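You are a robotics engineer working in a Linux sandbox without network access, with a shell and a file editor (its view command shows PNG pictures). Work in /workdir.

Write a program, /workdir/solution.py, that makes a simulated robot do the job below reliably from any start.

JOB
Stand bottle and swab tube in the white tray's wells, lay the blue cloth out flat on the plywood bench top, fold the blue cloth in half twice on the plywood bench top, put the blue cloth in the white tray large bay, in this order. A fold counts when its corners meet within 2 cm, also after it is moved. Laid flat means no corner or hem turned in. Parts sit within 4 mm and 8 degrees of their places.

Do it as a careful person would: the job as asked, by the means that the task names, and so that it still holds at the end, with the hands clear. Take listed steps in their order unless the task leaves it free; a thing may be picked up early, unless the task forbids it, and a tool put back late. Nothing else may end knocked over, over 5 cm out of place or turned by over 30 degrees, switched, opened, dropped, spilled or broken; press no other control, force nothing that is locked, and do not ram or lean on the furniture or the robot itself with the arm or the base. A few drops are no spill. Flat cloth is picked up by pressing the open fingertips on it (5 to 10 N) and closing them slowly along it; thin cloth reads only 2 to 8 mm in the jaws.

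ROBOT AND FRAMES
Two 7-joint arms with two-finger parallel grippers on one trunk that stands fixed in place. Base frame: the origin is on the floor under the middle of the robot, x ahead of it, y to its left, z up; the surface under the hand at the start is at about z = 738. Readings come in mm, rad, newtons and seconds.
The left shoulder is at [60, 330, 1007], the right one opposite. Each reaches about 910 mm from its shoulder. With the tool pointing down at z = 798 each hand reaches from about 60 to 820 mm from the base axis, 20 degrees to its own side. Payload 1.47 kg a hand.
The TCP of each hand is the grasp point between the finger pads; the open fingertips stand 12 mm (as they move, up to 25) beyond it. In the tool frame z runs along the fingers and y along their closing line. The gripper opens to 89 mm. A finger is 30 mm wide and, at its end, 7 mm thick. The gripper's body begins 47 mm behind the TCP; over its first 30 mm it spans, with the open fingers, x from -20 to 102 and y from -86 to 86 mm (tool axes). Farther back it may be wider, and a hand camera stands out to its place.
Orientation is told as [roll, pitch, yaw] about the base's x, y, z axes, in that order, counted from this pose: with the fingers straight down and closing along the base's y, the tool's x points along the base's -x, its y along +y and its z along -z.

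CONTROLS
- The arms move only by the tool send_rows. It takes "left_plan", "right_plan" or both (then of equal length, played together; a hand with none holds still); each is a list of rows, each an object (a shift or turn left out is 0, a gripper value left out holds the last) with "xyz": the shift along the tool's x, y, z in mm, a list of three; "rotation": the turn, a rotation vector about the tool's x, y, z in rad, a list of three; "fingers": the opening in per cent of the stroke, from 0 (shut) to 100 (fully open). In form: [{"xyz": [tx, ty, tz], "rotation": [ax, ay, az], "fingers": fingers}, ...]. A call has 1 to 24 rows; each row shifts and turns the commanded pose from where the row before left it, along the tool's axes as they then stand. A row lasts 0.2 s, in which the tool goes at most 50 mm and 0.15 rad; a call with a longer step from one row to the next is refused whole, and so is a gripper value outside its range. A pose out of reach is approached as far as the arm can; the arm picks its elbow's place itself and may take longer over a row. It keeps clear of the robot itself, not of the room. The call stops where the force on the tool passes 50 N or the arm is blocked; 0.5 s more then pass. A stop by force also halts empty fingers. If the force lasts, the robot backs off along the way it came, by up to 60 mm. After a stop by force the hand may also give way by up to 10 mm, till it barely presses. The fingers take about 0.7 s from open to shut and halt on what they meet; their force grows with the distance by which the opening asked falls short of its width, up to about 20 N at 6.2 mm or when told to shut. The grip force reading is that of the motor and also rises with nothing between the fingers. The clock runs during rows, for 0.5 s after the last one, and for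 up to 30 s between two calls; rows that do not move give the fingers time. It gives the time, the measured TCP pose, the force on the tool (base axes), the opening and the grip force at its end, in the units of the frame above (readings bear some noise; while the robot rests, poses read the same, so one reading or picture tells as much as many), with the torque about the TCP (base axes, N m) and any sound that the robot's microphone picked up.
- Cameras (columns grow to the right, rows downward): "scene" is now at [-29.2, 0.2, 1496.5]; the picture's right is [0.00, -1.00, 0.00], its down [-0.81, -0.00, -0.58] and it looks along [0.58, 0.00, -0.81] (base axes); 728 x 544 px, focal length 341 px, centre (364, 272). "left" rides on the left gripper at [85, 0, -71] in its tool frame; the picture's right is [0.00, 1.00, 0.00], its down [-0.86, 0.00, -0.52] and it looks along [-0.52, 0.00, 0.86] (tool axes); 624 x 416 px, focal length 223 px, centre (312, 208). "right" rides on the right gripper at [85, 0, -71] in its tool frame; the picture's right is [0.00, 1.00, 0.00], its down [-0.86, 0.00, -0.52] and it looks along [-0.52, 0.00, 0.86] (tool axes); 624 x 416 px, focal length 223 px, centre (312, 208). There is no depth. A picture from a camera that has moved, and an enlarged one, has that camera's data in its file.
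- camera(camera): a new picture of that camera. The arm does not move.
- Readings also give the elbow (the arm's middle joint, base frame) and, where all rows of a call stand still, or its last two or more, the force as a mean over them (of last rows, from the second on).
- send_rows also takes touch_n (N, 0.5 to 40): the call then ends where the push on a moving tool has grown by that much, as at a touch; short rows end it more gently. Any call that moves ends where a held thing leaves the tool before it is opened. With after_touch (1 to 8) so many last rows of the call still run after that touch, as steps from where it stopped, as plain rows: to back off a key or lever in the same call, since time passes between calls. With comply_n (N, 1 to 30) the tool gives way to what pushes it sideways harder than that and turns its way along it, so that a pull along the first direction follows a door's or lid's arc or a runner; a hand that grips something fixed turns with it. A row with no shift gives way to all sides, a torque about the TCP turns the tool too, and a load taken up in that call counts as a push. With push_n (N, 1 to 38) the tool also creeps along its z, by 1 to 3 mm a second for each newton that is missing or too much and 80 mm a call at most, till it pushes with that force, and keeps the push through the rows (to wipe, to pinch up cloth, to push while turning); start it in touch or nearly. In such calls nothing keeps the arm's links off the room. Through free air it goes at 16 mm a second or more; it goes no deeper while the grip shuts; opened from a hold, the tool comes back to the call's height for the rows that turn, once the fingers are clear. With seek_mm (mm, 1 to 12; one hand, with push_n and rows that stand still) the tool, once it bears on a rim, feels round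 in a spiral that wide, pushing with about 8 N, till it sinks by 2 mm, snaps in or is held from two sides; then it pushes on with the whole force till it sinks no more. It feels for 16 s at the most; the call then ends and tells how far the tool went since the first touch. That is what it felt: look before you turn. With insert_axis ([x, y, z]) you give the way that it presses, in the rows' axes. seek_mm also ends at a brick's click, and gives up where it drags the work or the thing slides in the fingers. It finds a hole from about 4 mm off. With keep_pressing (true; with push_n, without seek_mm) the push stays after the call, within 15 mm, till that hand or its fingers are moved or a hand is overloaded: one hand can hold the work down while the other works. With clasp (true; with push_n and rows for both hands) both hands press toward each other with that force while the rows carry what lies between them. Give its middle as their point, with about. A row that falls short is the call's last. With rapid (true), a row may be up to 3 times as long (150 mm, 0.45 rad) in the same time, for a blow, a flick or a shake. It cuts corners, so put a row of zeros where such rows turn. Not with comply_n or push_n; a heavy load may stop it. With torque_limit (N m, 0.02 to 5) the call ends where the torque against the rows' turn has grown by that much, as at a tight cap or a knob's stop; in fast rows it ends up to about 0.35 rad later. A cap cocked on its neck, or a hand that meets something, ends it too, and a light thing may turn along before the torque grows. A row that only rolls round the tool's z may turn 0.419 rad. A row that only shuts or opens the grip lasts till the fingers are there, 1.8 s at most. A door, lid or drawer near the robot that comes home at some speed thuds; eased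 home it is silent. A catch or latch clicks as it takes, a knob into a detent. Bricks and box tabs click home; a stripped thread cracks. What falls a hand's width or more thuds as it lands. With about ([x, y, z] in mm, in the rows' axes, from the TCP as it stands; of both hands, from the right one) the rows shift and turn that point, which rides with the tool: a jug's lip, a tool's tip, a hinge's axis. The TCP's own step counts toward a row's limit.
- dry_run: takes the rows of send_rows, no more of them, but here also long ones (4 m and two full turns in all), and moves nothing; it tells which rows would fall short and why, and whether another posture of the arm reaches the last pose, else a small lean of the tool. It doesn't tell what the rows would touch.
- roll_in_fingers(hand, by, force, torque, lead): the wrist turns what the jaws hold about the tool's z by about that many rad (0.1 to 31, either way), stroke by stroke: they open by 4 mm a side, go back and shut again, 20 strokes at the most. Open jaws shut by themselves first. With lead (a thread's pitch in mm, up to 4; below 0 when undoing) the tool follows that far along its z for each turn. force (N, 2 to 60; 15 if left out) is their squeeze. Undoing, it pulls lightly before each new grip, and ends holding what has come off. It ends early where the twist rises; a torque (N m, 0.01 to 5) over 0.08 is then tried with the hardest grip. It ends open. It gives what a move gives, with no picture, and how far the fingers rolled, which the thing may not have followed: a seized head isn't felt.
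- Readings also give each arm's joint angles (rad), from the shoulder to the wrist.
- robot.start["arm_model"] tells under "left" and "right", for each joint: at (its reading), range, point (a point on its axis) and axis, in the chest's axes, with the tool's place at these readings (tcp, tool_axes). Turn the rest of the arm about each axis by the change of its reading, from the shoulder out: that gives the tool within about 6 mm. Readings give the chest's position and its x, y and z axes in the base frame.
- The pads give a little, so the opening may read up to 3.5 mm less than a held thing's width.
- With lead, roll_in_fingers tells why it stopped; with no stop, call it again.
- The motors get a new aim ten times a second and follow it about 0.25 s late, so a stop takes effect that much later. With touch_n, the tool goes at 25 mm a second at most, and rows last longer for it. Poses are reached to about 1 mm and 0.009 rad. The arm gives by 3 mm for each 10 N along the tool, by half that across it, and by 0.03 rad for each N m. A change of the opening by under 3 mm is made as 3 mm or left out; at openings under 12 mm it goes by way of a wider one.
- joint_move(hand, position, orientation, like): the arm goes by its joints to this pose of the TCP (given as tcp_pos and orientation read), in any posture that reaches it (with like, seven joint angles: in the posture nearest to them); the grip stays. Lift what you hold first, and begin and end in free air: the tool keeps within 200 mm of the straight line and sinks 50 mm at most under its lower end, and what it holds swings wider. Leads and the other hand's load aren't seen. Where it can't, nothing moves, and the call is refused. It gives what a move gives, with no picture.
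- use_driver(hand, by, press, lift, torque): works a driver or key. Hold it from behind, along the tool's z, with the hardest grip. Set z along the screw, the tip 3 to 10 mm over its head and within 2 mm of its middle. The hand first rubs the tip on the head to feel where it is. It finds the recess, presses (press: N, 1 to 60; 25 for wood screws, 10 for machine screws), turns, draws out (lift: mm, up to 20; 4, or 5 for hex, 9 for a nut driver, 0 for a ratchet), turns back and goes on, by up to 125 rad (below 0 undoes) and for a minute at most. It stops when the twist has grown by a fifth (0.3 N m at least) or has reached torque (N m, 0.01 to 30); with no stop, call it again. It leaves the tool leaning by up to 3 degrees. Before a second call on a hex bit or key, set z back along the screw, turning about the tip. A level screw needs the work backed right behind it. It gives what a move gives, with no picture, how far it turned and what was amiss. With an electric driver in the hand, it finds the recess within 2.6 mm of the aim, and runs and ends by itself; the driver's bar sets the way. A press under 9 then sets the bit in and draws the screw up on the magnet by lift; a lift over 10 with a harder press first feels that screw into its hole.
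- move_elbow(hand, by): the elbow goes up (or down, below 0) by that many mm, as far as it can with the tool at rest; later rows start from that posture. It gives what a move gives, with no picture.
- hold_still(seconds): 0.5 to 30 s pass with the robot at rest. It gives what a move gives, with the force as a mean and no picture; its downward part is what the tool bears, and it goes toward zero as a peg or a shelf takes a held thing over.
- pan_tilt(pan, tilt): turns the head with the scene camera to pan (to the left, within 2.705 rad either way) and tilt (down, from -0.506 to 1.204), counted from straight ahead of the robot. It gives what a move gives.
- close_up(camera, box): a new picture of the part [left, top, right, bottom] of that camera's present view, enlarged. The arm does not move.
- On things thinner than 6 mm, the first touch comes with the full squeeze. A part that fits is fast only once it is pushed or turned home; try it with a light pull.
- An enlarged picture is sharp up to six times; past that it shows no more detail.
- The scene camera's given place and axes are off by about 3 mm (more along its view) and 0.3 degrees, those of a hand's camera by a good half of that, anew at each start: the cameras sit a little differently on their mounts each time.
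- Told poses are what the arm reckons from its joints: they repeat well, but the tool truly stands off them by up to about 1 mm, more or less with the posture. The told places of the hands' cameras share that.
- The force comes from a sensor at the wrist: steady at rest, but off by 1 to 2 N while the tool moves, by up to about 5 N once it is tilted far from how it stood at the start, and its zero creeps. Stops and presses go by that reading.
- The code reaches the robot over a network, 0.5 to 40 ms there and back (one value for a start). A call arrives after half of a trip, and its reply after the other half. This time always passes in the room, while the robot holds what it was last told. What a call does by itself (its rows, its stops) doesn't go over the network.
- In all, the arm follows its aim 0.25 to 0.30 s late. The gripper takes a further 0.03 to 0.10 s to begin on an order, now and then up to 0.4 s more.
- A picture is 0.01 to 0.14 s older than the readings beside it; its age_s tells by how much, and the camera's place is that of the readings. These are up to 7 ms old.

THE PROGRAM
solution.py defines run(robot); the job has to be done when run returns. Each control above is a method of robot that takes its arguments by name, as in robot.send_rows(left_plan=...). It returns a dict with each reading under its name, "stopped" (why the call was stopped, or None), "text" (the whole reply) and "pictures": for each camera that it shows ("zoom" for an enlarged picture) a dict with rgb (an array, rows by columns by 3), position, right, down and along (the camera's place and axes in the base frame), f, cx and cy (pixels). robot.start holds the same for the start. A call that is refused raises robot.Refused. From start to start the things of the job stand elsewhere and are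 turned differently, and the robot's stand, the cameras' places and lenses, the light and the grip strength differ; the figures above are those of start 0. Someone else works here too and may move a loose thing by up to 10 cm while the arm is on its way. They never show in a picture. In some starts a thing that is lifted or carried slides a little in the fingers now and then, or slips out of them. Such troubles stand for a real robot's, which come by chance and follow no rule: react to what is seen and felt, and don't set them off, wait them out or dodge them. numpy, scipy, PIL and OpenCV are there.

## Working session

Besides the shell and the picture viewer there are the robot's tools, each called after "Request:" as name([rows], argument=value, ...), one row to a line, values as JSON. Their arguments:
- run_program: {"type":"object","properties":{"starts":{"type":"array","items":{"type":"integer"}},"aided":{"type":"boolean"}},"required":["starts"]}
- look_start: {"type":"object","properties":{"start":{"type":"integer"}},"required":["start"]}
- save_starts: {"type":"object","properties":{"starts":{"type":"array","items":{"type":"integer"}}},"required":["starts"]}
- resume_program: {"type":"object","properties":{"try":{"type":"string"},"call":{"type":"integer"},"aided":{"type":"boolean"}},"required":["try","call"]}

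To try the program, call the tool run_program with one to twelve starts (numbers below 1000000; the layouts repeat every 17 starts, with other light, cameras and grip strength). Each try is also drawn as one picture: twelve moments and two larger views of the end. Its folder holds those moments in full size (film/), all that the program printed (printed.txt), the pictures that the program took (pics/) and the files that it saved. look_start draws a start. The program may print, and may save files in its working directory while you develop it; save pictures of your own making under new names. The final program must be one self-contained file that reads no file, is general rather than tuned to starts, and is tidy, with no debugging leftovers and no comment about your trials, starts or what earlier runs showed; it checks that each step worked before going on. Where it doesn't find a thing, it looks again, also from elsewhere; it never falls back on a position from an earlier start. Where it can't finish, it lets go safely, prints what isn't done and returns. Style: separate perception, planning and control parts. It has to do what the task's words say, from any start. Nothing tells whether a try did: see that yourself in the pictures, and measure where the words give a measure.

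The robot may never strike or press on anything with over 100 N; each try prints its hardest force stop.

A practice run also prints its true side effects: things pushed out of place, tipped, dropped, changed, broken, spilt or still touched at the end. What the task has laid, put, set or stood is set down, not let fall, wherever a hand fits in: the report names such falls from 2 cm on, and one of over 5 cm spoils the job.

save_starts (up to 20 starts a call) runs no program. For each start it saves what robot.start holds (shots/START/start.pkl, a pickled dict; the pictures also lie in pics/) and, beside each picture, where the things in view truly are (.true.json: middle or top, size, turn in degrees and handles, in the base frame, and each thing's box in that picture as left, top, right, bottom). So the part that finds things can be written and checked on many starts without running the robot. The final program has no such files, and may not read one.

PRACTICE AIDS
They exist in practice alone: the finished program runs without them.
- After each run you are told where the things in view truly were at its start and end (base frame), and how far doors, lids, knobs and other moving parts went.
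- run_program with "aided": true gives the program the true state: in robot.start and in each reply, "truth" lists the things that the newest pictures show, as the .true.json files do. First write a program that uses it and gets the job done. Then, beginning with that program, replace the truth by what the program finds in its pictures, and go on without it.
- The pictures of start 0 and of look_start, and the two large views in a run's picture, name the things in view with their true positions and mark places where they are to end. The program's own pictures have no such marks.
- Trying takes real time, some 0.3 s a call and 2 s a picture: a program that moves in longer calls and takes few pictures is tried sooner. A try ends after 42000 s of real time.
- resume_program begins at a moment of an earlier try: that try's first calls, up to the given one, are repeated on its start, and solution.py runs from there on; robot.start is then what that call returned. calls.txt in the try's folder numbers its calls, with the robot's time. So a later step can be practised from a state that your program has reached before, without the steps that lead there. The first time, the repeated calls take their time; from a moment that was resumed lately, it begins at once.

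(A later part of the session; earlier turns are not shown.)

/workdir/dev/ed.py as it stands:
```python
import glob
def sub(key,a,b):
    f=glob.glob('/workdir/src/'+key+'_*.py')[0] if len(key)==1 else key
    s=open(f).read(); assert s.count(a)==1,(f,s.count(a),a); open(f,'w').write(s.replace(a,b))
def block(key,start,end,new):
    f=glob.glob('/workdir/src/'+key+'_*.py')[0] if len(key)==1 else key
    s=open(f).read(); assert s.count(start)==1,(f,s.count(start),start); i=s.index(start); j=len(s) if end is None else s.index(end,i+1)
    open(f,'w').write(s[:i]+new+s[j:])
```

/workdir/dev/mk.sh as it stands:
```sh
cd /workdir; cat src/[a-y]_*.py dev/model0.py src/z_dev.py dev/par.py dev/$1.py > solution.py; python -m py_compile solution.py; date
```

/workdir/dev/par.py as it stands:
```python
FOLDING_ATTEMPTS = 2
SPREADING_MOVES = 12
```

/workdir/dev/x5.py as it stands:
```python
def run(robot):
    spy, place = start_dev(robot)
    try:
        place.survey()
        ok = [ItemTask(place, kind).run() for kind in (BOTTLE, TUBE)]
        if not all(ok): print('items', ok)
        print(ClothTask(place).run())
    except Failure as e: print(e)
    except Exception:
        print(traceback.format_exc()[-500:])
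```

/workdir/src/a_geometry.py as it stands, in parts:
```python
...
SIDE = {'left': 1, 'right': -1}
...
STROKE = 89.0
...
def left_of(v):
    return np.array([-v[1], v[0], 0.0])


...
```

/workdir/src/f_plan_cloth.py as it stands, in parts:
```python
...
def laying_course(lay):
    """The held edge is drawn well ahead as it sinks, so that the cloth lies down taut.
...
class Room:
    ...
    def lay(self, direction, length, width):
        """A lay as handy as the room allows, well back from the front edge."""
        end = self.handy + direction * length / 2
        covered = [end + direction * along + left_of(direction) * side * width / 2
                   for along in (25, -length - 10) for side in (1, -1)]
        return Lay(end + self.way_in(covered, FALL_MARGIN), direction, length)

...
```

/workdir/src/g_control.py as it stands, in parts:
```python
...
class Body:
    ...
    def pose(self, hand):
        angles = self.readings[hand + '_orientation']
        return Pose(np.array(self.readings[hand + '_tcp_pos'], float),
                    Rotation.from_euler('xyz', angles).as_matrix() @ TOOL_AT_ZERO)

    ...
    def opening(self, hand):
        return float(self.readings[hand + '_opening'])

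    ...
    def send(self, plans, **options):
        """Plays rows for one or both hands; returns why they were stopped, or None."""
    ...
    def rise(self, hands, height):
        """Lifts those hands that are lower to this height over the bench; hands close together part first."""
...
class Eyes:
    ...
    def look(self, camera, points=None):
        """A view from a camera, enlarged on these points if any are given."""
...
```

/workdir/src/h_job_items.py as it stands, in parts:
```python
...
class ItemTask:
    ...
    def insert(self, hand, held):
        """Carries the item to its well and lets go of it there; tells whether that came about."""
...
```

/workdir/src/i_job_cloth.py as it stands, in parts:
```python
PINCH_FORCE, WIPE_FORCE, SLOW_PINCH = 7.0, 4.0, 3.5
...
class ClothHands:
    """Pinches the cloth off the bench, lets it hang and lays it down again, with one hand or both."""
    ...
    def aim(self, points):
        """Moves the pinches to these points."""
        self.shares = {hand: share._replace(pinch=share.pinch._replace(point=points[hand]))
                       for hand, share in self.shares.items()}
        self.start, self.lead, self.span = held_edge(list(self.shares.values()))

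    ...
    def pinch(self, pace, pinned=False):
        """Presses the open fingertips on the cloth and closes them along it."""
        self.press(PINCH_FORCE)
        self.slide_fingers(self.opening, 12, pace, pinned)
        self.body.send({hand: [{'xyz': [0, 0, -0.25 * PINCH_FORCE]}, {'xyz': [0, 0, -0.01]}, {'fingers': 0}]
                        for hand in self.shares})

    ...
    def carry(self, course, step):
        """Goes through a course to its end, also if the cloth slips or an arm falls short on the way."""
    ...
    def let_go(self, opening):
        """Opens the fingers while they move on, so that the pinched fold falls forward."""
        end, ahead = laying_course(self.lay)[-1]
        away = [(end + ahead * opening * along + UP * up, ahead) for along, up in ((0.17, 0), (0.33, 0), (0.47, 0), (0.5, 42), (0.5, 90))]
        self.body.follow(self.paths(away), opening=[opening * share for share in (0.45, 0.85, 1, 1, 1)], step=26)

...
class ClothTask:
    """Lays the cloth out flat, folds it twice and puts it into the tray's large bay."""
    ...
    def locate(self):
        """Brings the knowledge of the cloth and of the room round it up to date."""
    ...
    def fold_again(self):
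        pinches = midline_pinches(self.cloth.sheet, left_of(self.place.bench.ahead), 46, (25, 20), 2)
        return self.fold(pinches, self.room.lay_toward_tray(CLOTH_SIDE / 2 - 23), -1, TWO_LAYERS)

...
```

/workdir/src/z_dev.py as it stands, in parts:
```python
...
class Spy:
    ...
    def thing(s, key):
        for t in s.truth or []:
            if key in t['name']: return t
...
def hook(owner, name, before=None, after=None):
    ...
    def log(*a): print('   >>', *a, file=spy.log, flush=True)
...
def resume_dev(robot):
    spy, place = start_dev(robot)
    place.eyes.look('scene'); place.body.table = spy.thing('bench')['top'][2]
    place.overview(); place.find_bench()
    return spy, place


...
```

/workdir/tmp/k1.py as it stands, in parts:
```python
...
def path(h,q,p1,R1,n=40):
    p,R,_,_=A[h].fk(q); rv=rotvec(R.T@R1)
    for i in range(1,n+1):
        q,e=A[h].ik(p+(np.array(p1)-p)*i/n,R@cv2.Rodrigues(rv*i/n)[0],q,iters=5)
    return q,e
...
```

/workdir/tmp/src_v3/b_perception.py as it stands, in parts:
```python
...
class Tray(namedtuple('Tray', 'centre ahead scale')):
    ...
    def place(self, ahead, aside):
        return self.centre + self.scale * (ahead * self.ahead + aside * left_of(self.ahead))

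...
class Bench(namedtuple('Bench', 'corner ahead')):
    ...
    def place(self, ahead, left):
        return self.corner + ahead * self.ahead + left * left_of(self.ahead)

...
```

Request:
resume_program(try="035_start2", call=271, aided=true)

```text
start 2: the program ran to its end; ended at 710 s after 117 calls; force stops 0; side effects: none; picture: runs/049_start2/film.png
truly, at the start (base frame, mm): orange cleaner bottle middle [427.0, -161.0, 760.0], turned -85.0 degrees; green swab tube middle [424.0, -218.0, 754.0], turned -91.0 degrees; blue cloth middle [579.0, -156.0, 762.0], its own corners [[704.0, -212.0, 742.0], [654.0, -131.0, 742.0], [504.0, -99.0, 742.0], [529.0, -219.0, 753.0]], 28% lying open; plywood bench top top [659.0, 296.0, 742.0], turned -86.0 degrees; white tray large bay top [421.0, 378.0, 745.0], turned -86.0 degrees; white cleaning tray middle [457.0, 381.0, 756.0], turned -86.0 degrees
truly, at the end (base frame, mm): orange cleaner bottle middle [561.0, 439.0, 804.0], turned -54.0 degrees; green swab tube middle [569.0, 336.0, 785.0], turned -62.0 degrees; blue cloth middle [428.0, -3.0, 744.0], its own corners [[369.0, -180.0, 746.0], [333.0, 144.0, 747.0], [334.0, 146.0, 748.0], [349.0, -145.0, 742.0]], 49% lying open; plywood bench top top [659.0, 296.0, 742.0], turned -86.0 degrees; white tray large bay top [421.0, 378.0, 745.0], turned -86.0 degrees
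50 run 
 (0, 0, 7, 46, 25, 3.5) gather [46.  13.6] 2.3 2.3 un(l2.3) 
 (83, 0, 7, 46, 25, 3.5) gather [22.   9.3] 2.0 2.0 un(l2.0) 
 (-83, 0, 7, 46, 25, 3.5) gather [21.8  6.8] 2.3 2.3 un(l2.3) 
 (0, 0.22, 7, 46, 25, 3.5) gather [32.8 35.7] 4.0 3.6 un(l4.0) 
 (83, 0.22, 7, 46, 25, 3.5) gather [16.   3.3] 2.3 2.3 un(l2.3) 
 (-83, 0.22, 7, 46, 25, 3.5) gather [17.6  1.4] 2.0 2.0 un(l2.0) 
 (0, 0, 7, 46, 25, 3.5) gather [32.8 33. ] 4.3 4.3 un(l4.3) 
 (83, 0, 7, 46, 25, 3.5) gather [12.   2.3] 2.3 2.0 un(l2.0) 
 (-83, 0, 7, 46, 25, 3.5) gather [13.8  1. ] 2.3 2.3 un(l2.3)
```

```bash
cd /workdir && python - <<'E'
import sys; sys.path.insert(0,'dev')
from ed import *
open('dev/par.py','w').write('''FOLDING_ATTEMPTS = 2
SPREADING_MOVES = 12
MOST_LOPSIDED = 25
def trace_fold2(spy, place):
    def own(): return np.array(spy.thing('cloth')['own_corners'])
    def show(tag, lead, hands):
        place.eyes.look('right'); q = own()[np.argsort(spy.layer)]; q = q - q[0]
        log('course', tag, *['(%.0f %.0f %.0f)' % (-v @ lead, v @ left_of(lead), v[2]) for v in q[1:]])
    def reach(tag, hands):
        if not hands.lay.radius: return
        spy.tag = '_t'; place.eyes.look('left'); spy.tag = ''
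        d = (own() - hands.start) @ hands.lead; top = spy.layer > 0.5
        log('reach', tag, 'top', np.sort(d[top]).round(), 'bottom', np.sort(d[~top]).round(), [place.body.opening(h) for h in SIDE])
    hook(ClothHands, 'take_hold', lambda h, *a: reach('before', h)); hook(ClothHands, 'pinch', None, lambda r, h, *a: reach('pinch', h))
    hook(ClothHands, 'unpinch', None, lambda r, h: reach('unpinch', h)); hook(ClothHands, 'holds_evenly', None, lambda r, h: reach('lifted', h))
    plain = ClothHands.lay_down
    def lay_down(self):
        if not self.lay.radius: return plain(self)
        course = laying_course(self.lay)
        for a, b in ((0, 1), (1, 3), (3, 7), (7, 8)):
            self.carry(course[a:b], 25); show('@%d' % b, course[b - 1][1], self)
        self.let_go(60)
    ClothHands.lay_down = lay_down
''')
sub('dev/x5.py',"    try:\n","    trace_fold2(spy, place)\n    try:\n")
E
sh dev/mk.sh x5
```

```text
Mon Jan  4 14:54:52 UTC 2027
```

Request:
run_program(starts=[16,0,3,7,8,9,18,19,28,29,27,22], aided=true)

```text
start 16: the program ran to its end; ended at 1320 s after 621 calls; force stops 0; side effects: none; picture: runs/050_start16/film.png
truly, at the start (base frame, mm): orange cleaner bottle middle [400.0, -189.0, 758.0], turned -94.0 degrees; green swab tube middle [409.0, -248.0, 753.0], turned -84.0 degrees; blue cloth middle [558.0, -215.0, 761.0], its own corners [[684.0, -268.0, 741.0], [632.0, -189.0, 741.0], [481.0, -158.0, 743.0], [514.0, -277.0, 757.0]], 27% lying open; plywood bench top top [631.0, 238.0, 740.0], turned -85.0 degrees; white tray large bay top [391.0, 316.0, 744.0], turned -85.0 degrees; white cleaning tray middle [427.0, 320.0, 754.0], turned -85.0 degrees
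truly, at the end (base frame, mm): orange cleaner bottle middle [531.0, 379.0, 803.0], turned -17.0 degrees; green swab tube middle [536.0, 275.0, 784.0], turned -26.0 degrees; blue cloth middle [542.0, -28.0, 742.0], its own corners [[616.0, -162.0, 743.0], [657.0, 136.0, 764.0], [356.0, 101.0, 741.0], [419.0, -219.0, 742.0]], 84% lying open; plywood bench top top [631.0, 238.0, 740.0], turned -85.0 degrees; white tray large bay top [387.0, 316.0, 744.0], turned -86.0 degrees; white cleaning tray middle [423.0, 319.0, 754.0], turned -86.0 degrees
REFUSED 28 s 36 p 63 s 66 p 79 D 89 p 84 D 89 p 89 D 93 p 97 D 98 b8 b3 98 b1 b5 98 z11 diag 468 464 fold1 un(l0.7) o 2.0 2.3 e2 e-2 51 G1 (-2 3) (-5 9) fold2 un(l2.0) o 2.9 3.6 e-24 e-5 28 G2=59 [789] AGAIN s 25 s 58 s 70 p un(r0.4 l2.3) 67 p 64 p 60 p 59 p 56 p 62 p 69 p 70 p 84 the cloth could not be laid flat

start 0: the program ran to its end; ended at 768 s after 418 calls; force stops 0; side effects: none; picture: runs/050_start0/film.png
truly, at the start (base frame, mm): orange cleaner bottle middle [381.0, -198.0, 757.0], turned -98.0 degrees; green swab tube middle [392.0, -288.0, 751.0], turned -100.0 degrees; blue cloth middle [565.0, -233.0, 760.0], its own corners [[686.0, -295.0, 739.0], [641.0, -213.0, 739.0], [492.0, -171.0, 742.0], [517.0, -290.0, 759.0]], 27% lying open; plywood bench top top [669.0, 214.0, 738.0], turned -89.0 degrees; white tray large bay top [434.0, 308.0, 742.0], turned -89.0 degrees; white cleaning tray middle [471.0, 309.0, 753.0], turned -89.0 degrees
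truly, at the end (base frame, mm): orange cleaner bottle middle [583.0, 364.0, 803.0], turned -77.0 degrees; green swab tube middle [585.0, 257.0, 783.0], turned -24.0 degrees; blue cloth middle [436.0, 291.0, 745.0], its own corners [[355.0, 218.0, 743.0], [364.0, 212.0, 744.0], [356.0, 209.0, 746.0], [359.0, 209.0, 746.0]], 27% lying open; plywood bench top top [669.0, 214.0, 738.0], turned -89.0 degrees; white tray large bay top [435.0, 308.0, 742.0], turned -89.0 degrees; white cleaning tray middle [472.0, 309.0, 753.0], turned -89.0 degrees
[72] Bslip 27 s 39 p 37 p 80 D 93 p 97 D 98 b3 b7 98 b1 b5 98 z1 diag 465 467 fold1 o 1.9 2.6 e26 un(l1.9 r2.6) 81 [479] AGAIN p 98 D 98 b4 b4 98 b0 b7 98 z1 diag 467 467 fold1 o 2.6 2.6 e2 e0 50 G1 (0 -2) (-0 2) fold2 un(l2.6) o 3.8 3.8 e0 e15 27 G2=20 stow o 3.5 27 G3=11 True

start 3: the program ran to its end; ended at 558 s after 315 calls; force stops 0; side effects: none; picture: runs/050_start3/film.png
truly, at the start (base frame, mm): orange cleaner bottle middle [358.0, -181.0, 756.0], turned -83.0 degrees; green swab tube middle [299.0, -245.0, 751.0], turned -83.0 degrees; blue cloth middle [484.0, -222.0, 760.0], its own corners [[600.0, -291.0, 738.0], [561.0, -205.0, 738.0], [417.0, -152.0, 738.0], [430.0, -278.0, 743.0]], 26% lying open; plywood bench top top [625.0, 218.0, 738.0], turned -93.0 degrees; white tray large bay top [399.0, 332.0, 742.0], turned -93.0 degrees; white cleaning tray middle [436.0, 329.0, 752.0], turned -93.0 degrees
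truly, at the end (base frame, mm): orange cleaner bottle middle [550.0, 375.0, 802.0], turned -104.0 degrees; green swab tube middle [543.0, 268.0, 782.0], turned -62.0 degrees; blue cloth middle [395.0, 320.0, 744.0], its own corners [[311.0, 243.0, 745.0], [313.0, 245.0, 743.0], [308.0, 253.0, 742.0], [312.0, 246.0, 747.0]], 27% lying open; plywood bench top top [625.0, 218.0, 738.0], turned -93.0 degrees; white tray large bay top [399.0, 331.0, 742.0], turned -94.0 degrees; white cleaning tray middle [436.0, 329.0, 752.0], turned -94.0 degrees; test monitor middle [596.0, -682.0, 834.0], turned -93.0 degrees
unc 26 s 34 p 47 p 76 p 98 D 99 b2 b6 99 b4 b2 100 z3 diag 471 466 fold1 o 2.4 2.4 e-4 e-5 51 G1 (-2 3) (-1 6) fold2 un(l2.0 r2.0) un(l2.0) o 3.1 3.1 e-1 e-20 27 G2=23 stow o 3.1 27 G3=11 True

start 7: the program ran to its end; ended at 966 s after 512 calls; force stops 0; side effects: none; picture: runs/050_start7/film.png
truly, at the start (base frame, mm): orange cleaner bottle middle [447.0, -130.0, 765.0], turned -78.0 degrees; green swab tube middle [469.0, -234.0, 759.0], turned -100.0 degrees; blue cloth middle [622.0, -159.0, 768.0], its own corners [[745.0, -218.0, 747.0], [698.0, -137.0, 747.0], [548.0, -99.0, 749.0], [576.0, -217.0, 767.0]], 27% lying open; plywood bench top top [716.0, 290.0, 746.0], turned -87.0 degrees; white tray large bay top [479.0, 379.0, 750.0], turned -87.0 degrees; white cleaning tray middle [517.0, 381.0, 761.0], turned -87.0 degrees
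truly, at the end (base frame, mm): orange cleaner bottle middle [628.0, 440.0, 812.0], turned -75.0 degrees; green swab tube middle [634.0, 331.0, 792.0], turned -80.0 degrees; blue cloth middle [476.0, 373.0, 754.0], its own corners [[393.0, 293.0, 754.0], [410.0, 288.0, 753.0], [411.0, 288.0, 752.0], [408.0, 287.0, 751.0]], 26% lying open; plywood bench top top [716.0, 290.0, 746.0], turned -87.0 degrees; white tray large bay top [479.0, 379.0, 750.0], turned -87.0 degrees; white cleaning tray middle [517.0, 381.0, 761.0], turned -87.0 degrees
27 s 39 p 37 p 73 p 68 p 66 p 64 p 86 D 91 p 93 D 98 b6 b4 98 b0 b5 97 b1 b9 97 b1 b0 99 p 95 D 100 b3 b6 100 b4 b2 100 z6 diag 470 466 fold1 o 2.4 2.0 e3 e8 52 G1 (2 3) (7 -2) fold2 un(l6.8) o 3.6 3.6 e-1 e22 26 G2=27 stow o 3.2 26 G3=19 True

start 8: the program ran to its end; ended at 594 s after 321 calls; force stops 0; side effects: none; picture: runs/050_start8/film.png
truly, at the start (base frame, mm): orange cleaner bottle middle [425.0, -215.0, 756.0], turned -84.0 degrees; green swab tube middle [396.0, -309.0, 751.0], turned -80.0 degrees; blue cloth middle [583.0, -224.0, 759.0], its own corners [[711.0, -269.0, 738.0], [655.0, -192.0, 738.0], [505.0, -176.0, 738.0], [541.0, -291.0, 747.0]], 27% lying open; plywood bench top top [624.0, 234.0, 738.0], turned -81.0 degrees; white tray large bay top [379.0, 295.0, 742.0], turned -81.0 degrees; white cleaning tray middle [415.0, 301.0, 752.0], turned -81.0 degrees
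truly, at the end (base frame, mm): orange cleaner bottle middle [519.0, 371.0, 802.0], turned -36.0 degrees; green swab tube middle [531.0, 265.0, 783.0], turned -16.0 degrees; blue cloth middle [375.0, 291.0, 745.0], its own corners [[310.0, 199.0, 749.0], [306.0, 200.0, 749.0], [307.0, 202.0, 743.0], [310.0, 215.0, 746.0]], 26% lying open; plywood bench top top [624.0, 234.0, 738.0], turned -81.0 degrees; white tray large bay top [376.0, 297.0, 742.0], turned -82.0 degrees; white cleaning tray middle [413.0, 302.0, 752.0], turned -82.0 degrees
27 s 38 s 39 p 50 p 75 p 95 D 98 b5 b6 98 b4 b0 100 z11 diag 470 464 fold1 o 2.4 2.4 e21 e2 52 G1 (-1 10) (-16 12) fold2 o 3.1 3.6 e-2 e5 26 G2=15 stow un(l12.0) 26 G3=16 stow o 2.9 26 G3=16 True

start 9: the program ran to its end; ended at 1054 s after 580 calls; force stops 0; side effects: none; picture: runs/050_start9/film.png
truly, at the start (base frame, mm): orange cleaner bottle middle [377.0, -159.0, 764.0], turned -95.0 degrees; green swab tube middle [368.0, -230.0, 758.0], turned -112.0 degrees; blue cloth middle [539.0, -197.0, 766.0], its own corners [[655.0, -269.0, 746.0], [617.0, -182.0, 746.0], [471.0, -121.0, 750.0], [481.0, -253.0, 752.0]], 28% lying open; plywood bench top top [683.0, 240.0, 745.0], turned -94.0 degrees; white tray large bay top [458.0, 355.0, 749.0], turned -94.0 degrees; white cleaning tray middle [495.0, 353.0, 760.0], turned -94.0 degrees
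truly, at the end (base frame, mm): orange cleaner bottle middle [611.0, 398.0, 809.0], turned -78.0 degrees; green swab tube middle [602.0, 293.0, 790.0], turned -73.0 degrees; blue cloth middle [429.0, 65.0, 748.0], its own corners [[346.0, -13.0, 749.0], [340.0, 12.0, 746.0], [326.0, 22.0, 746.0], [348.0, -14.0, 750.0]], 29% lying open; plywood bench top top [683.0, 240.0, 745.0], turned -94.0 degrees; white tray large bay top [459.0, 355.0, 749.0], turned -94.0 degrees; white cleaning tray middle [495.0, 353.0, 760.0], turned -94.0 degrees; test monitor middle [649.0, -659.0, 842.0], turned -94.0 degrees
28 s 41 p 81 p 97 D 99 b4 b6 99 b6 b1 99 z1 diag 468 464 fold1 o 2.3 2.1 e0 e3 51 G1 (3 -1) (-7 -5) fold2 un(l2.3) un(l2.3) o 3.9 3.9 e21 e8 28 G2=50 [486] AGAIN s 22 s 47 p 65 p 97 D 99 b0 b8 99 b5 b0 100 z9 diag 469 468 fold1 o 2.3 2.3 e-2 e-5 52 G1 (-2 3) (-4 -7) fold2 un(r0.0) un(r2.1) un(r2.3) o 3.1 3.1 e10 e28 un(l3.1 r3.1) 49 fold2 un(l2.3) un(l2.1) o 3.6 2.9 e-4 e34 un(l3.6 r2.9) 49 fold2 un(l10.4) un(l10.4) o 3.1 3.9 e-6 e16 29 G2=42 [1054] AGAIN False

start 18: the program ran to its end; ended at 692 s after 378 calls; force stops 0; side effects: none; picture: runs/050_start18/film.png
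truly, at the start (base frame, mm): orange cleaner bottle middle [436.0, -287.0, 761.0], turned -100.0 degrees; green swab tube middle [441.0, -367.0, 756.0], turned -106.0 degrees; blue cloth middle [597.0, -334.0, 764.0], its own corners [[709.0, -410.0, 744.0], [674.0, -322.0, 744.0], [532.0, -265.0, 745.0], [542.0, -390.0, 755.0]], 26% lying open; plywood bench top top [752.0, 98.0, 743.0], turned -96.0 degrees; white tray large bay top [532.0, 220.0, 747.0], turned -96.0 degrees; white cleaning tray middle [568.0, 216.0, 757.0], turned -96.0 degrees
truly, at the end (base frame, mm): orange cleaner bottle middle [682.0, 255.0, 805.0], turned -60.0 degrees; green swab tube middle [671.0, 151.0, 786.0], turned -89.0 degrees; blue cloth middle [542.0, 208.0, 750.0], its own corners [[442.0, 154.0, 747.0], [464.0, 129.0, 747.0], [463.0, 126.0, 748.0], [465.0, 126.0, 749.0]], 27% lying open; plywood bench top top [752.0, 98.0, 743.0], turned -96.0 degrees; white tray large bay top [532.0, 219.0, 747.0], turned -96.0 degrees; white cleaning tray middle [568.0, 215.0, 757.0], turned -96.0 degrees
[71] Bslip 26 s 42 p 75 p 81 D 81 p 88 88 p 97 D 100 b3 b3 100 b1 b0 100 z2 diag 474 475 fold1 un(r1.2) o 2.0 2.3 e3 e-4 52 G1 (-0 -2) (2 1) fold2 un(l2.0) un(l2.0) un(l9.6) o 3.2 2.9 e-3 e-4 28 G2=28 stow o 3.2 27 G3=36 [692] AGAIN the cloth lies out of reach

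start 19: the program ran to its end; ended at 812 s after 431 calls; force stops 0; side effects: none; picture: runs/050_start19/film.png
truly, at the start (base frame, mm): orange cleaner bottle middle [427.0, -161.0, 760.0], turned -85.0 degrees; green swab tube middle [424.0, -218.0, 754.0], turned -91.0 degrees; blue cloth middle [579.0, -156.0, 762.0], its own corners [[704.0, -212.0, 742.0], [654.0, -131.0, 742.0], [504.0, -99.0, 742.0], [529.0, -219.0, 753.0]], 28% lying open; plywood bench top top [659.0, 296.0, 742.0], turned -86.0 degrees; white tray large bay top [421.0, 378.0, 745.0], turned -86.0 degrees; white cleaning tray middle [457.0, 381.0, 756.0], turned -86.0 degrees
truly, at the end (base frame, mm): orange cleaner bottle middle [561.0, 439.0, 804.0], turned -57.0 degrees; green swab tube middle [569.0, 336.0, 785.0], turned -73.0 degrees; blue cloth middle [591.0, 6.0, 743.0], its own corners [[437.0, -173.0, 743.0], [414.0, 160.0, 742.0], [745.0, 185.0, 744.0], [763.0, -142.0, 749.0]], 98% lying open; plywood bench top top [659.0, 296.0, 742.0], turned -86.0 degrees; white tray large bay top [421.0, 378.0, 745.0], turned -86.0 degrees; white cleaning tray middle [457.0, 381.0, 756.0], turned -86.0 degrees
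unc 25 s 33 p 61 p 95 D 99 b1 b6 99 b5 b4 99 z1 diag 475 467 fold1 o 1.9 2.4 e13 e-6 52 G1 (8 18) (-16 18) fold2 o 3.5 3.5 e1 e67 un(l3.5 r3.5) 44 [455] AGAIN p 43 p 46 p 45 p 53 p 53 p 93 D 98 b5 b4 98 b6 b1 98 z8 diag 472 462 fold1 [806] MOVED 98 [811] AGAIN False

start 28: the program ran to its end; ended at 529 s after 289 calls; force stops 0; side effects: none; picture: runs/050_start28/film.png
truly, at the start (base frame, mm): orange cleaner bottle middle [392.0, -150.0, 760.0], turned -71.0 degrees; green swab tube middle [392.0, -240.0, 755.0], turned -106.0 degrees; blue cloth middle [588.0, -188.0, 763.0], its own corners [[706.0, -255.0, 743.0], [664.0, -170.0, 743.0], [518.0, -122.0, 745.0], [538.0, -242.0, 763.0]], 27% lying open; plywood bench top top [711.0, 254.0, 742.0], turned -91.0 degrees; white tray large bay top [482.0, 359.0, 746.0], turned -91.0 degrees; white cleaning tray middle [519.0, 359.0, 756.0], turned -91.0 degrees
truly, at the end (base frame, mm): orange cleaner bottle middle [630.0, 408.0, 805.0], turned -76.0 degrees; green swab tube middle [627.0, 304.0, 786.0], turned -75.0 degrees; blue cloth middle [478.0, 354.0, 748.0], its own corners [[393.0, 278.0, 749.0], [398.0, 283.0, 747.0], [392.0, 283.0, 746.0], [397.0, 279.0, 754.0]], 26% lying open; plywood bench top top [711.0, 254.0, 742.0], turned -91.0 degrees; white tray large bay top [482.0, 359.0, 746.0], turned -91.0 degrees; white cleaning tray middle [519.0, 359.0, 756.0], turned -91.0 degrees
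27 s 36 p 45 p 79 p 99 D 100 b6 b6 100 b0 b2 100 z5 diag 475 465 fold1 o 1.9 2.6 e-4 e-4 50 G1 (-2 3) (4 3) fold2 o 3.8 4.5 e-1 e1 26 G2=11 stow o 3.2 26 G3=10 True

start 29: the program ran to its end; ended at 551 s after 299 calls; force stops 0; side effects: none; picture: runs/050_start29/film.png
truly, at the start (base frame, mm): orange cleaner bottle middle [410.0, -111.0, 759.0], turned -80.0 degrees; green swab tube middle [390.0, -213.0, 753.0], turned -63.0 degrees; blue cloth middle [579.0, -142.0, 762.0], its own corners [[699.0, -206.0, 741.0], [656.0, -123.0, 741.0], [508.0, -79.0, 744.0], [531.0, -198.0, 762.0]], 27% lying open; plywood bench top top [690.0, 303.0, 741.0], turned -90.0 degrees; white tray large bay top [458.0, 402.0, 744.0], turned -90.0 degrees
truly, at the end (base frame, mm): orange cleaner bottle middle [604.0, 455.0, 803.0], turned -71.0 degrees; green swab tube middle [603.0, 350.0, 784.0], turned -71.0 degrees; blue cloth middle [453.0, 395.0, 747.0], its own corners [[368.0, 321.0, 745.0], [372.0, 320.0, 745.0], [380.0, 312.0, 746.0], [382.0, 310.0, 749.0]], 27% lying open; plywood bench top top [690.0, 303.0, 741.0], turned -90.0 degrees; white tray large bay top [458.0, 402.0, 744.0], turned -90.0 degrees; white cleaning tray middle [495.0, 402.0, 755.0], turned -90.0 degrees; test monitor middle [722.0, -597.0, 837.0], turned -90.0 degrees
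27 s 39 p 64 p un(l3.5 r0.3) 63 p 90 D 96 b2 b5 96 b0 b2 97 z1 diag 465 472 fold1 o 2.3 2.0 e9 e6 50 G1 (1 1) (1 1) fold2 un(l2.0) un(l2.3) o 3.5 3.5 e-4 e-9 26 G2=24 stow o 4.1 27 G3=18 True

start 27: the program ran to its end; ended at 944 s after 495 calls; force stops 0; side effects: none; picture: runs/050_start27/film.png
truly, at the start (base frame, mm): orange cleaner bottle middle [450.0, -218.0, 759.0], turned -93.0 degrees; green swab tube middle [457.0, -297.0, 753.0], turned -68.0 degrees; blue cloth middle [591.0, -226.0, 763.0], its own corners [[718.0, -275.0, 742.0], [664.0, -198.0, 742.0], [514.0, -174.0, 742.0], [546.0, -292.0, 750.0]], 27% lying open; plywood bench top top [648.0, 229.0, 741.0], turned -83.0 degrees; white tray large bay top [406.0, 299.0, 745.0], turned -83.0 degrees; white cleaning tray middle [442.0, 304.0, 755.0], turned -83.0 degrees
truly, at the end (base frame, mm): orange cleaner bottle middle [544.0, 367.0, 804.0], turned -87.0 degrees; green swab tube middle [558.0, 264.0, 785.0], turned -87.0 degrees; blue cloth middle [407.0, 285.0, 747.0], its own corners [[343.0, 196.0, 746.0], [340.0, 199.0, 745.0], [338.0, 194.0, 747.0], [339.0, 194.0, 746.0]], 25% lying open; plywood bench top top [648.0, 229.0, 741.0], turned -83.0 degrees; white tray large bay top [407.0, 299.0, 745.0], turned -83.0 degrees; white cleaning tray middle [442.0, 303.0, 755.0], turned -83.0 degrees
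unc 28 s 38 p 33 s un(r0.0) 36 s un(r0.0) 37 s un(r1.2) 38 s 41 p 44 p 65 p 68 p 88 D 97 b5 b6 97 b0 b2 99 z3 diag 468 467 fold1 o 2.4 1.6 e4 e30 un(l2.4 r1.6) 85 [684] AGAIN p 96 D 99 b4 b4 99 b0 b2 100 z4 diag 472 470 fold1 o 2.4 2.4 e1 e4 53 G1 (0 -4) (2 -5) fold2 o 3.6 3.6 e-2 e1 27 G2=11 stow o 4.0 25 G3=6 True

start 22: the program ran to its end; ended at 560 s after 320 calls; force stops 0; side effects: none; picture: runs/050_start22/film.png
truly, at the start (base frame, mm): orange cleaner bottle middle [419.0, -183.0, 762.0], turned -96.0 degrees; green swab tube middle [418.0, -252.0, 756.0], turned -100.0 degrees; blue cloth middle [567.0, -228.0, 765.0], its own corners [[683.0, -296.0, 745.0], [643.0, -211.0, 745.0], [497.0, -161.0, 748.0], [517.0, -281.0, 765.0]], 26% lying open; plywood bench top top [694.0, 213.0, 744.0], turned -92.0 degrees; white tray large bay top [467.0, 321.0, 748.0], turned -92.0 degrees; white cleaning tray middle [503.0, 319.0, 758.0], turned -92.0 degrees
truly, at the end (base frame, mm): orange cleaner bottle middle [610.0, 364.0, 806.0], turned -76.0 degrees; green swab tube middle [606.0, 262.0, 787.0], turned -7.0 degrees; blue cloth middle [463.0, 305.0, 750.0], its own corners [[387.0, 225.0, 750.0], [387.0, 226.0, 751.0], [377.0, 237.0, 748.0], [384.0, 223.0, 748.0]], 26% lying open; plywood bench top top [694.0, 213.0, 744.0], turned -92.0 degrees; white tray large bay top [466.0, 320.0, 748.0], turned -92.0 degrees; white cleaning tray middle [502.0, 318.0, 758.0], turned -92.0 degrees
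27 s 38 p 77 p 100 D 100 b6 b4 100 b0 b0 94 b1 b1 94 b0 b0 98 z4 diag 462 476 fold1 o 2.3 2.3 e-1 e-1 51 G1 (-0 -6) (-1 -6) fold2 o 2.7 2.7 e1 e6 27 G2=24 stow o 4.6 26 G3=16 True
```

```bash
cd /workdir; for s in 0 3 7 18 29 22 28 27 8; do echo -n "$s: "; grep -h ">> reach\|>> course @[38]\|>> offsets" runs/050_start$s/log.txt | sed 's/   >> //; s/reach //; s/course //; s/top /T/; s/bottom /B/; s/\.\([] ]\)/\1/g; s/  */ /g; s/before/bef/; s/unpinch/un/; s/pinch/p/; s/lifted/L/; s/ \[[0-9.]*, [0-9.]*\]//; s/offsets/end/' | grep -v "^un" | head -n -1 | tr '\n' '|'; echo; done
```

```text
0: bef T[-164 164] B[-166 166]|p T[-148 135] B[-158 156]|p T[-148 125] B[-153 147]|L T[-132 105] B[-137 130]|@3 (15 -13 0) (18 -4 1) (15 -3 2)|@8 (15 -13 0) (18 -4 1) (15 -3 2)|end (15 -13 0) (18 -4 1) (15 -3 2)|
3: bef T[-164 168] B[-170 164]|p T[-145 148] B[-161 155]|p T[-146 145] B[-156 155]|p T[-144 133] B[-153 147]|L T[-129 116] B[-138 132]|@3 (19 -11 0) (21 -8 2) (15 -8 4)|@8 (19 -11 0) (21 -8 2) (15 -8 4)|end (19 -11 0) (20 -9 2) (15 -8 4)|
7: bef T[-161 176] B[-159 173]|p T[-137 154] B[-141 151]|p T[-113 149] B[-146 146]|L T[-98 136] B[-130 134]|@3 (5 -5 0) (6 -5 0) (-7 17 3)|@8 (4 -6 0) (6 -5 1) (-7 18 3)|end (4 -5 1) (6 -5 1) (-6 19 4)|
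18: bef T[-167 167] B[-168 169]|p T[-147 147] B[-157 157]|p T[-127 146] B[-164 161]|p T[-121 143] B[-154 148]|p T[-123 132] B[-152 142]|L T[-106 120] B[-135 128]|@3 (13 -2 0) (14 -2 1) (-6 19 0)|@8 (13 -2 0) (14 -2 1) (-6 18 0)|end (13 -2 0) (14 -2 1) (-6 18 0)|
29: bef T[-166 168] B[-167 167]|p T[-152 149] B[-165 151]|p T[-140 124] B[-151 144]|p T[-127 126] B[-153 143]|L T[-108 111] B[-133 127]|@3 (17 -10 0) (20 -12 3) (14 -1 0)|@8 (17 -11 0) (19 -13 4) (6 3 1)|end (16 -13 0) (18 -15 4) (6 2 1)|
22: bef T[-168 167] B[-162 173]|p T[-150 133] B[-145 149]|L T[-136 121] B[-134 135]|@3 (23 -11 0) (21 -13 1) (21 -10 2)|@8 (22 -11 0) (19 -13 1) (19 -10 2)|end (22 -11 0) (19 -13 1) (19 -10 2)|
28: bef T[-165 168] B[-168 165]|p T[-150 147] B[-154 144]|L T[-136 132] B[-139 129]|@3 (2 -6 0) (9 -0 2) (8 -3 7)|@8 (2 -6 0) (9 -1 2) (8 -4 7)|end (2 -6 0) (9 -1 2) (7 -4 7)|
27: bef T[-167 167] B[-163 172]|p T[-149 145] B[-146 150]|L T[-135 129] B[-132 134]|@3 (7 -4 0) (10 -1 0) (11 0 0)|@8 (6 -3 0) (10 -1 0) (11 0 0)|end (6 -3 0) (10 -1 0) (11 1 0)|
8: bef T[-158 176] B[-168 164]|p T[-134 147] B[-149 146]|L T[-115 129] B[-133 127]|@3 (1 4 3) (4 4 5) (-11 7 3)|@8 (3 2 3) (6 2 5) (-10 4 3)|end (3 2 3) (6 2 5) (-9 6 3)|end (3 2 3) (6 2 5) (-10 5 3)|
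```

```bash
cd /workdir && cat > dev/x17.py <<'E'
def run(robot):
    global PINCH_FORCE
    spy, place = resume_dev(robot); task = ClothTask(place); ahead = place.bench.ahead
    spy.layer = np.array([0.0, 0.01, 1.02, 1.03]); PINCH_FORCE = FORCE
    def slide_fingers(self, start, end, pace, pinned=False):
        plans = {}
        for hand, share in self.shares.items():
            shift = (self.body.pose(hand).R.T @ -left_of(self.lead) * DRAG * (end < start)).tolist()
            plans[hand] = [{}, {}, {'xyz': shift}] + [{'xyz': shift, 'fingers': 100 * opening / STROKE} for opening in np.linspace(start, end, ROWS + 1)[1:]]
        self.body.send(plans, push_n=PINCH_FORCE)
    ClothHands.slide_fingers = slide_fingers
    def take_hold(self, *a):
        self.pinch(0); self.aim({h: s.pinch.point - left_of(self.lead) * DRAG * (ROWS + 1) for h, s in self.shares.items()}); self.rise(20); return True
    ClothHands.take_hold = take_hold
    trace_fold2(spy, place)
    task.locate(); task.fold_again()
    print(*[l[6:] for l in open('log.txt') if '>> reach' in l or '>> offsets' in l])
FORCE, DRAG, ROWS = 6, 13, 6
MOST_LOPSIDED = 99
E
sh dev/mk.sh x17
```

```text
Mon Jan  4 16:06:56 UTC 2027
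```

Request:
resume_program(try="035_start2", call=271, aided=true)

```text
start 2: the program ran to its end; ended at 556 s after 39 calls; force stops 0; side effects: none; picture: runs/051_start2/film.png
truly, at the start (base frame, mm): orange cleaner bottle middle [427.0, -161.0, 760.0], turned -85.0 degrees; green swab tube middle [424.0, -218.0, 754.0], turned -91.0 degrees; blue cloth middle [579.0, -156.0, 762.0], its own corners [[704.0, -212.0, 742.0], [654.0, -131.0, 742.0], [504.0, -99.0, 742.0], [529.0, -219.0, 753.0]], 28% lying open; plywood bench top top [659.0, 296.0, 742.0], turned -86.0 degrees; white tray large bay top [421.0, 378.0, 745.0], turned -86.0 degrees; white cleaning tray middle [457.0, 381.0, 756.0], turned -86.0 degrees
truly, at the end (base frame, mm): orange cleaner bottle middle [561.0, 439.0, 804.0], turned -54.0 degrees; green swab tube middle [569.0, 336.0, 785.0], turned -62.0 degrees; blue cloth middle [457.0, 89.0, 745.0], its own corners [[454.0, -30.0, 747.0], [458.0, -26.0, 742.0], [376.0, 10.0, 742.0], [371.0, 11.0, 742.0]], 31% lying open; plywood bench top top [659.0, 296.0, 742.0], turned -86.0 degrees; white tray large bay top [421.0, 378.0, 745.0], turned -86.0 degrees; white cleaning tray middle [457.0, 380.0, 756.0], turned -86.0 degrees
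50 fold2 e-3 e5 31 G2=95 reach before top [-167.  171.] bottom [-175.  156.] [46.1, 46.1]
 reach pinch top [-149.  153.] bottom [-159.  150.] [2.3, 2.9]
 reach lifted top [-136.  138.] bottom [-155.  140.] [2.3, 2.9]
 offsets (42 -79 0) (46 -75 5) (-1 5 0)
```

```bash
cd /workdir; D=$(ls -d runs/* | tail -1); grep -A2 "push_n" $D/log.txt | cut -c1-110; python dev/view.py 2 500 $D/snap*_t.pkl $(ls $D/snap* | tail -1)
```

```text
12 send_rows t=518.8 wall 3.3 {'left_plan': 2, 'right_plan': 2, 'push_n': 6} 
       left [381.2, -3.2, 769.7] F [-2.1, 1.0, 6.5] o 46.4 1.1 q [-1.4, -0.4, 2.3, 2.4, 0.3, 0.3, 0.8]
       right [509.4, 3.2, 769.3] F [-0.1, -0.9, 6.2] o 46.4 0.3 q [0.4, 0.7, 0.2, 1.6, 0.0, 1.1, 0.5]
13 send_rows t=521.2 wall 11.2 {'left_plan': 9, 'right_plan': 9, 'push_n': 6} 
       left [471.9, 0.5, 771.4] F [-2.1, 0.5, 6.2] o 10.1 0.0 q [-1.7, -0.6, 2.4, 2.2, 0.4, 0.4, 0.6]
       right [599.3, 8.9, 771.2] F [-2.9, -0.3, 12.4] o 8.8 0.4 q [0.4, 1.1, 0.2, 1.0, -0.0, 1.4, 0.5]
```

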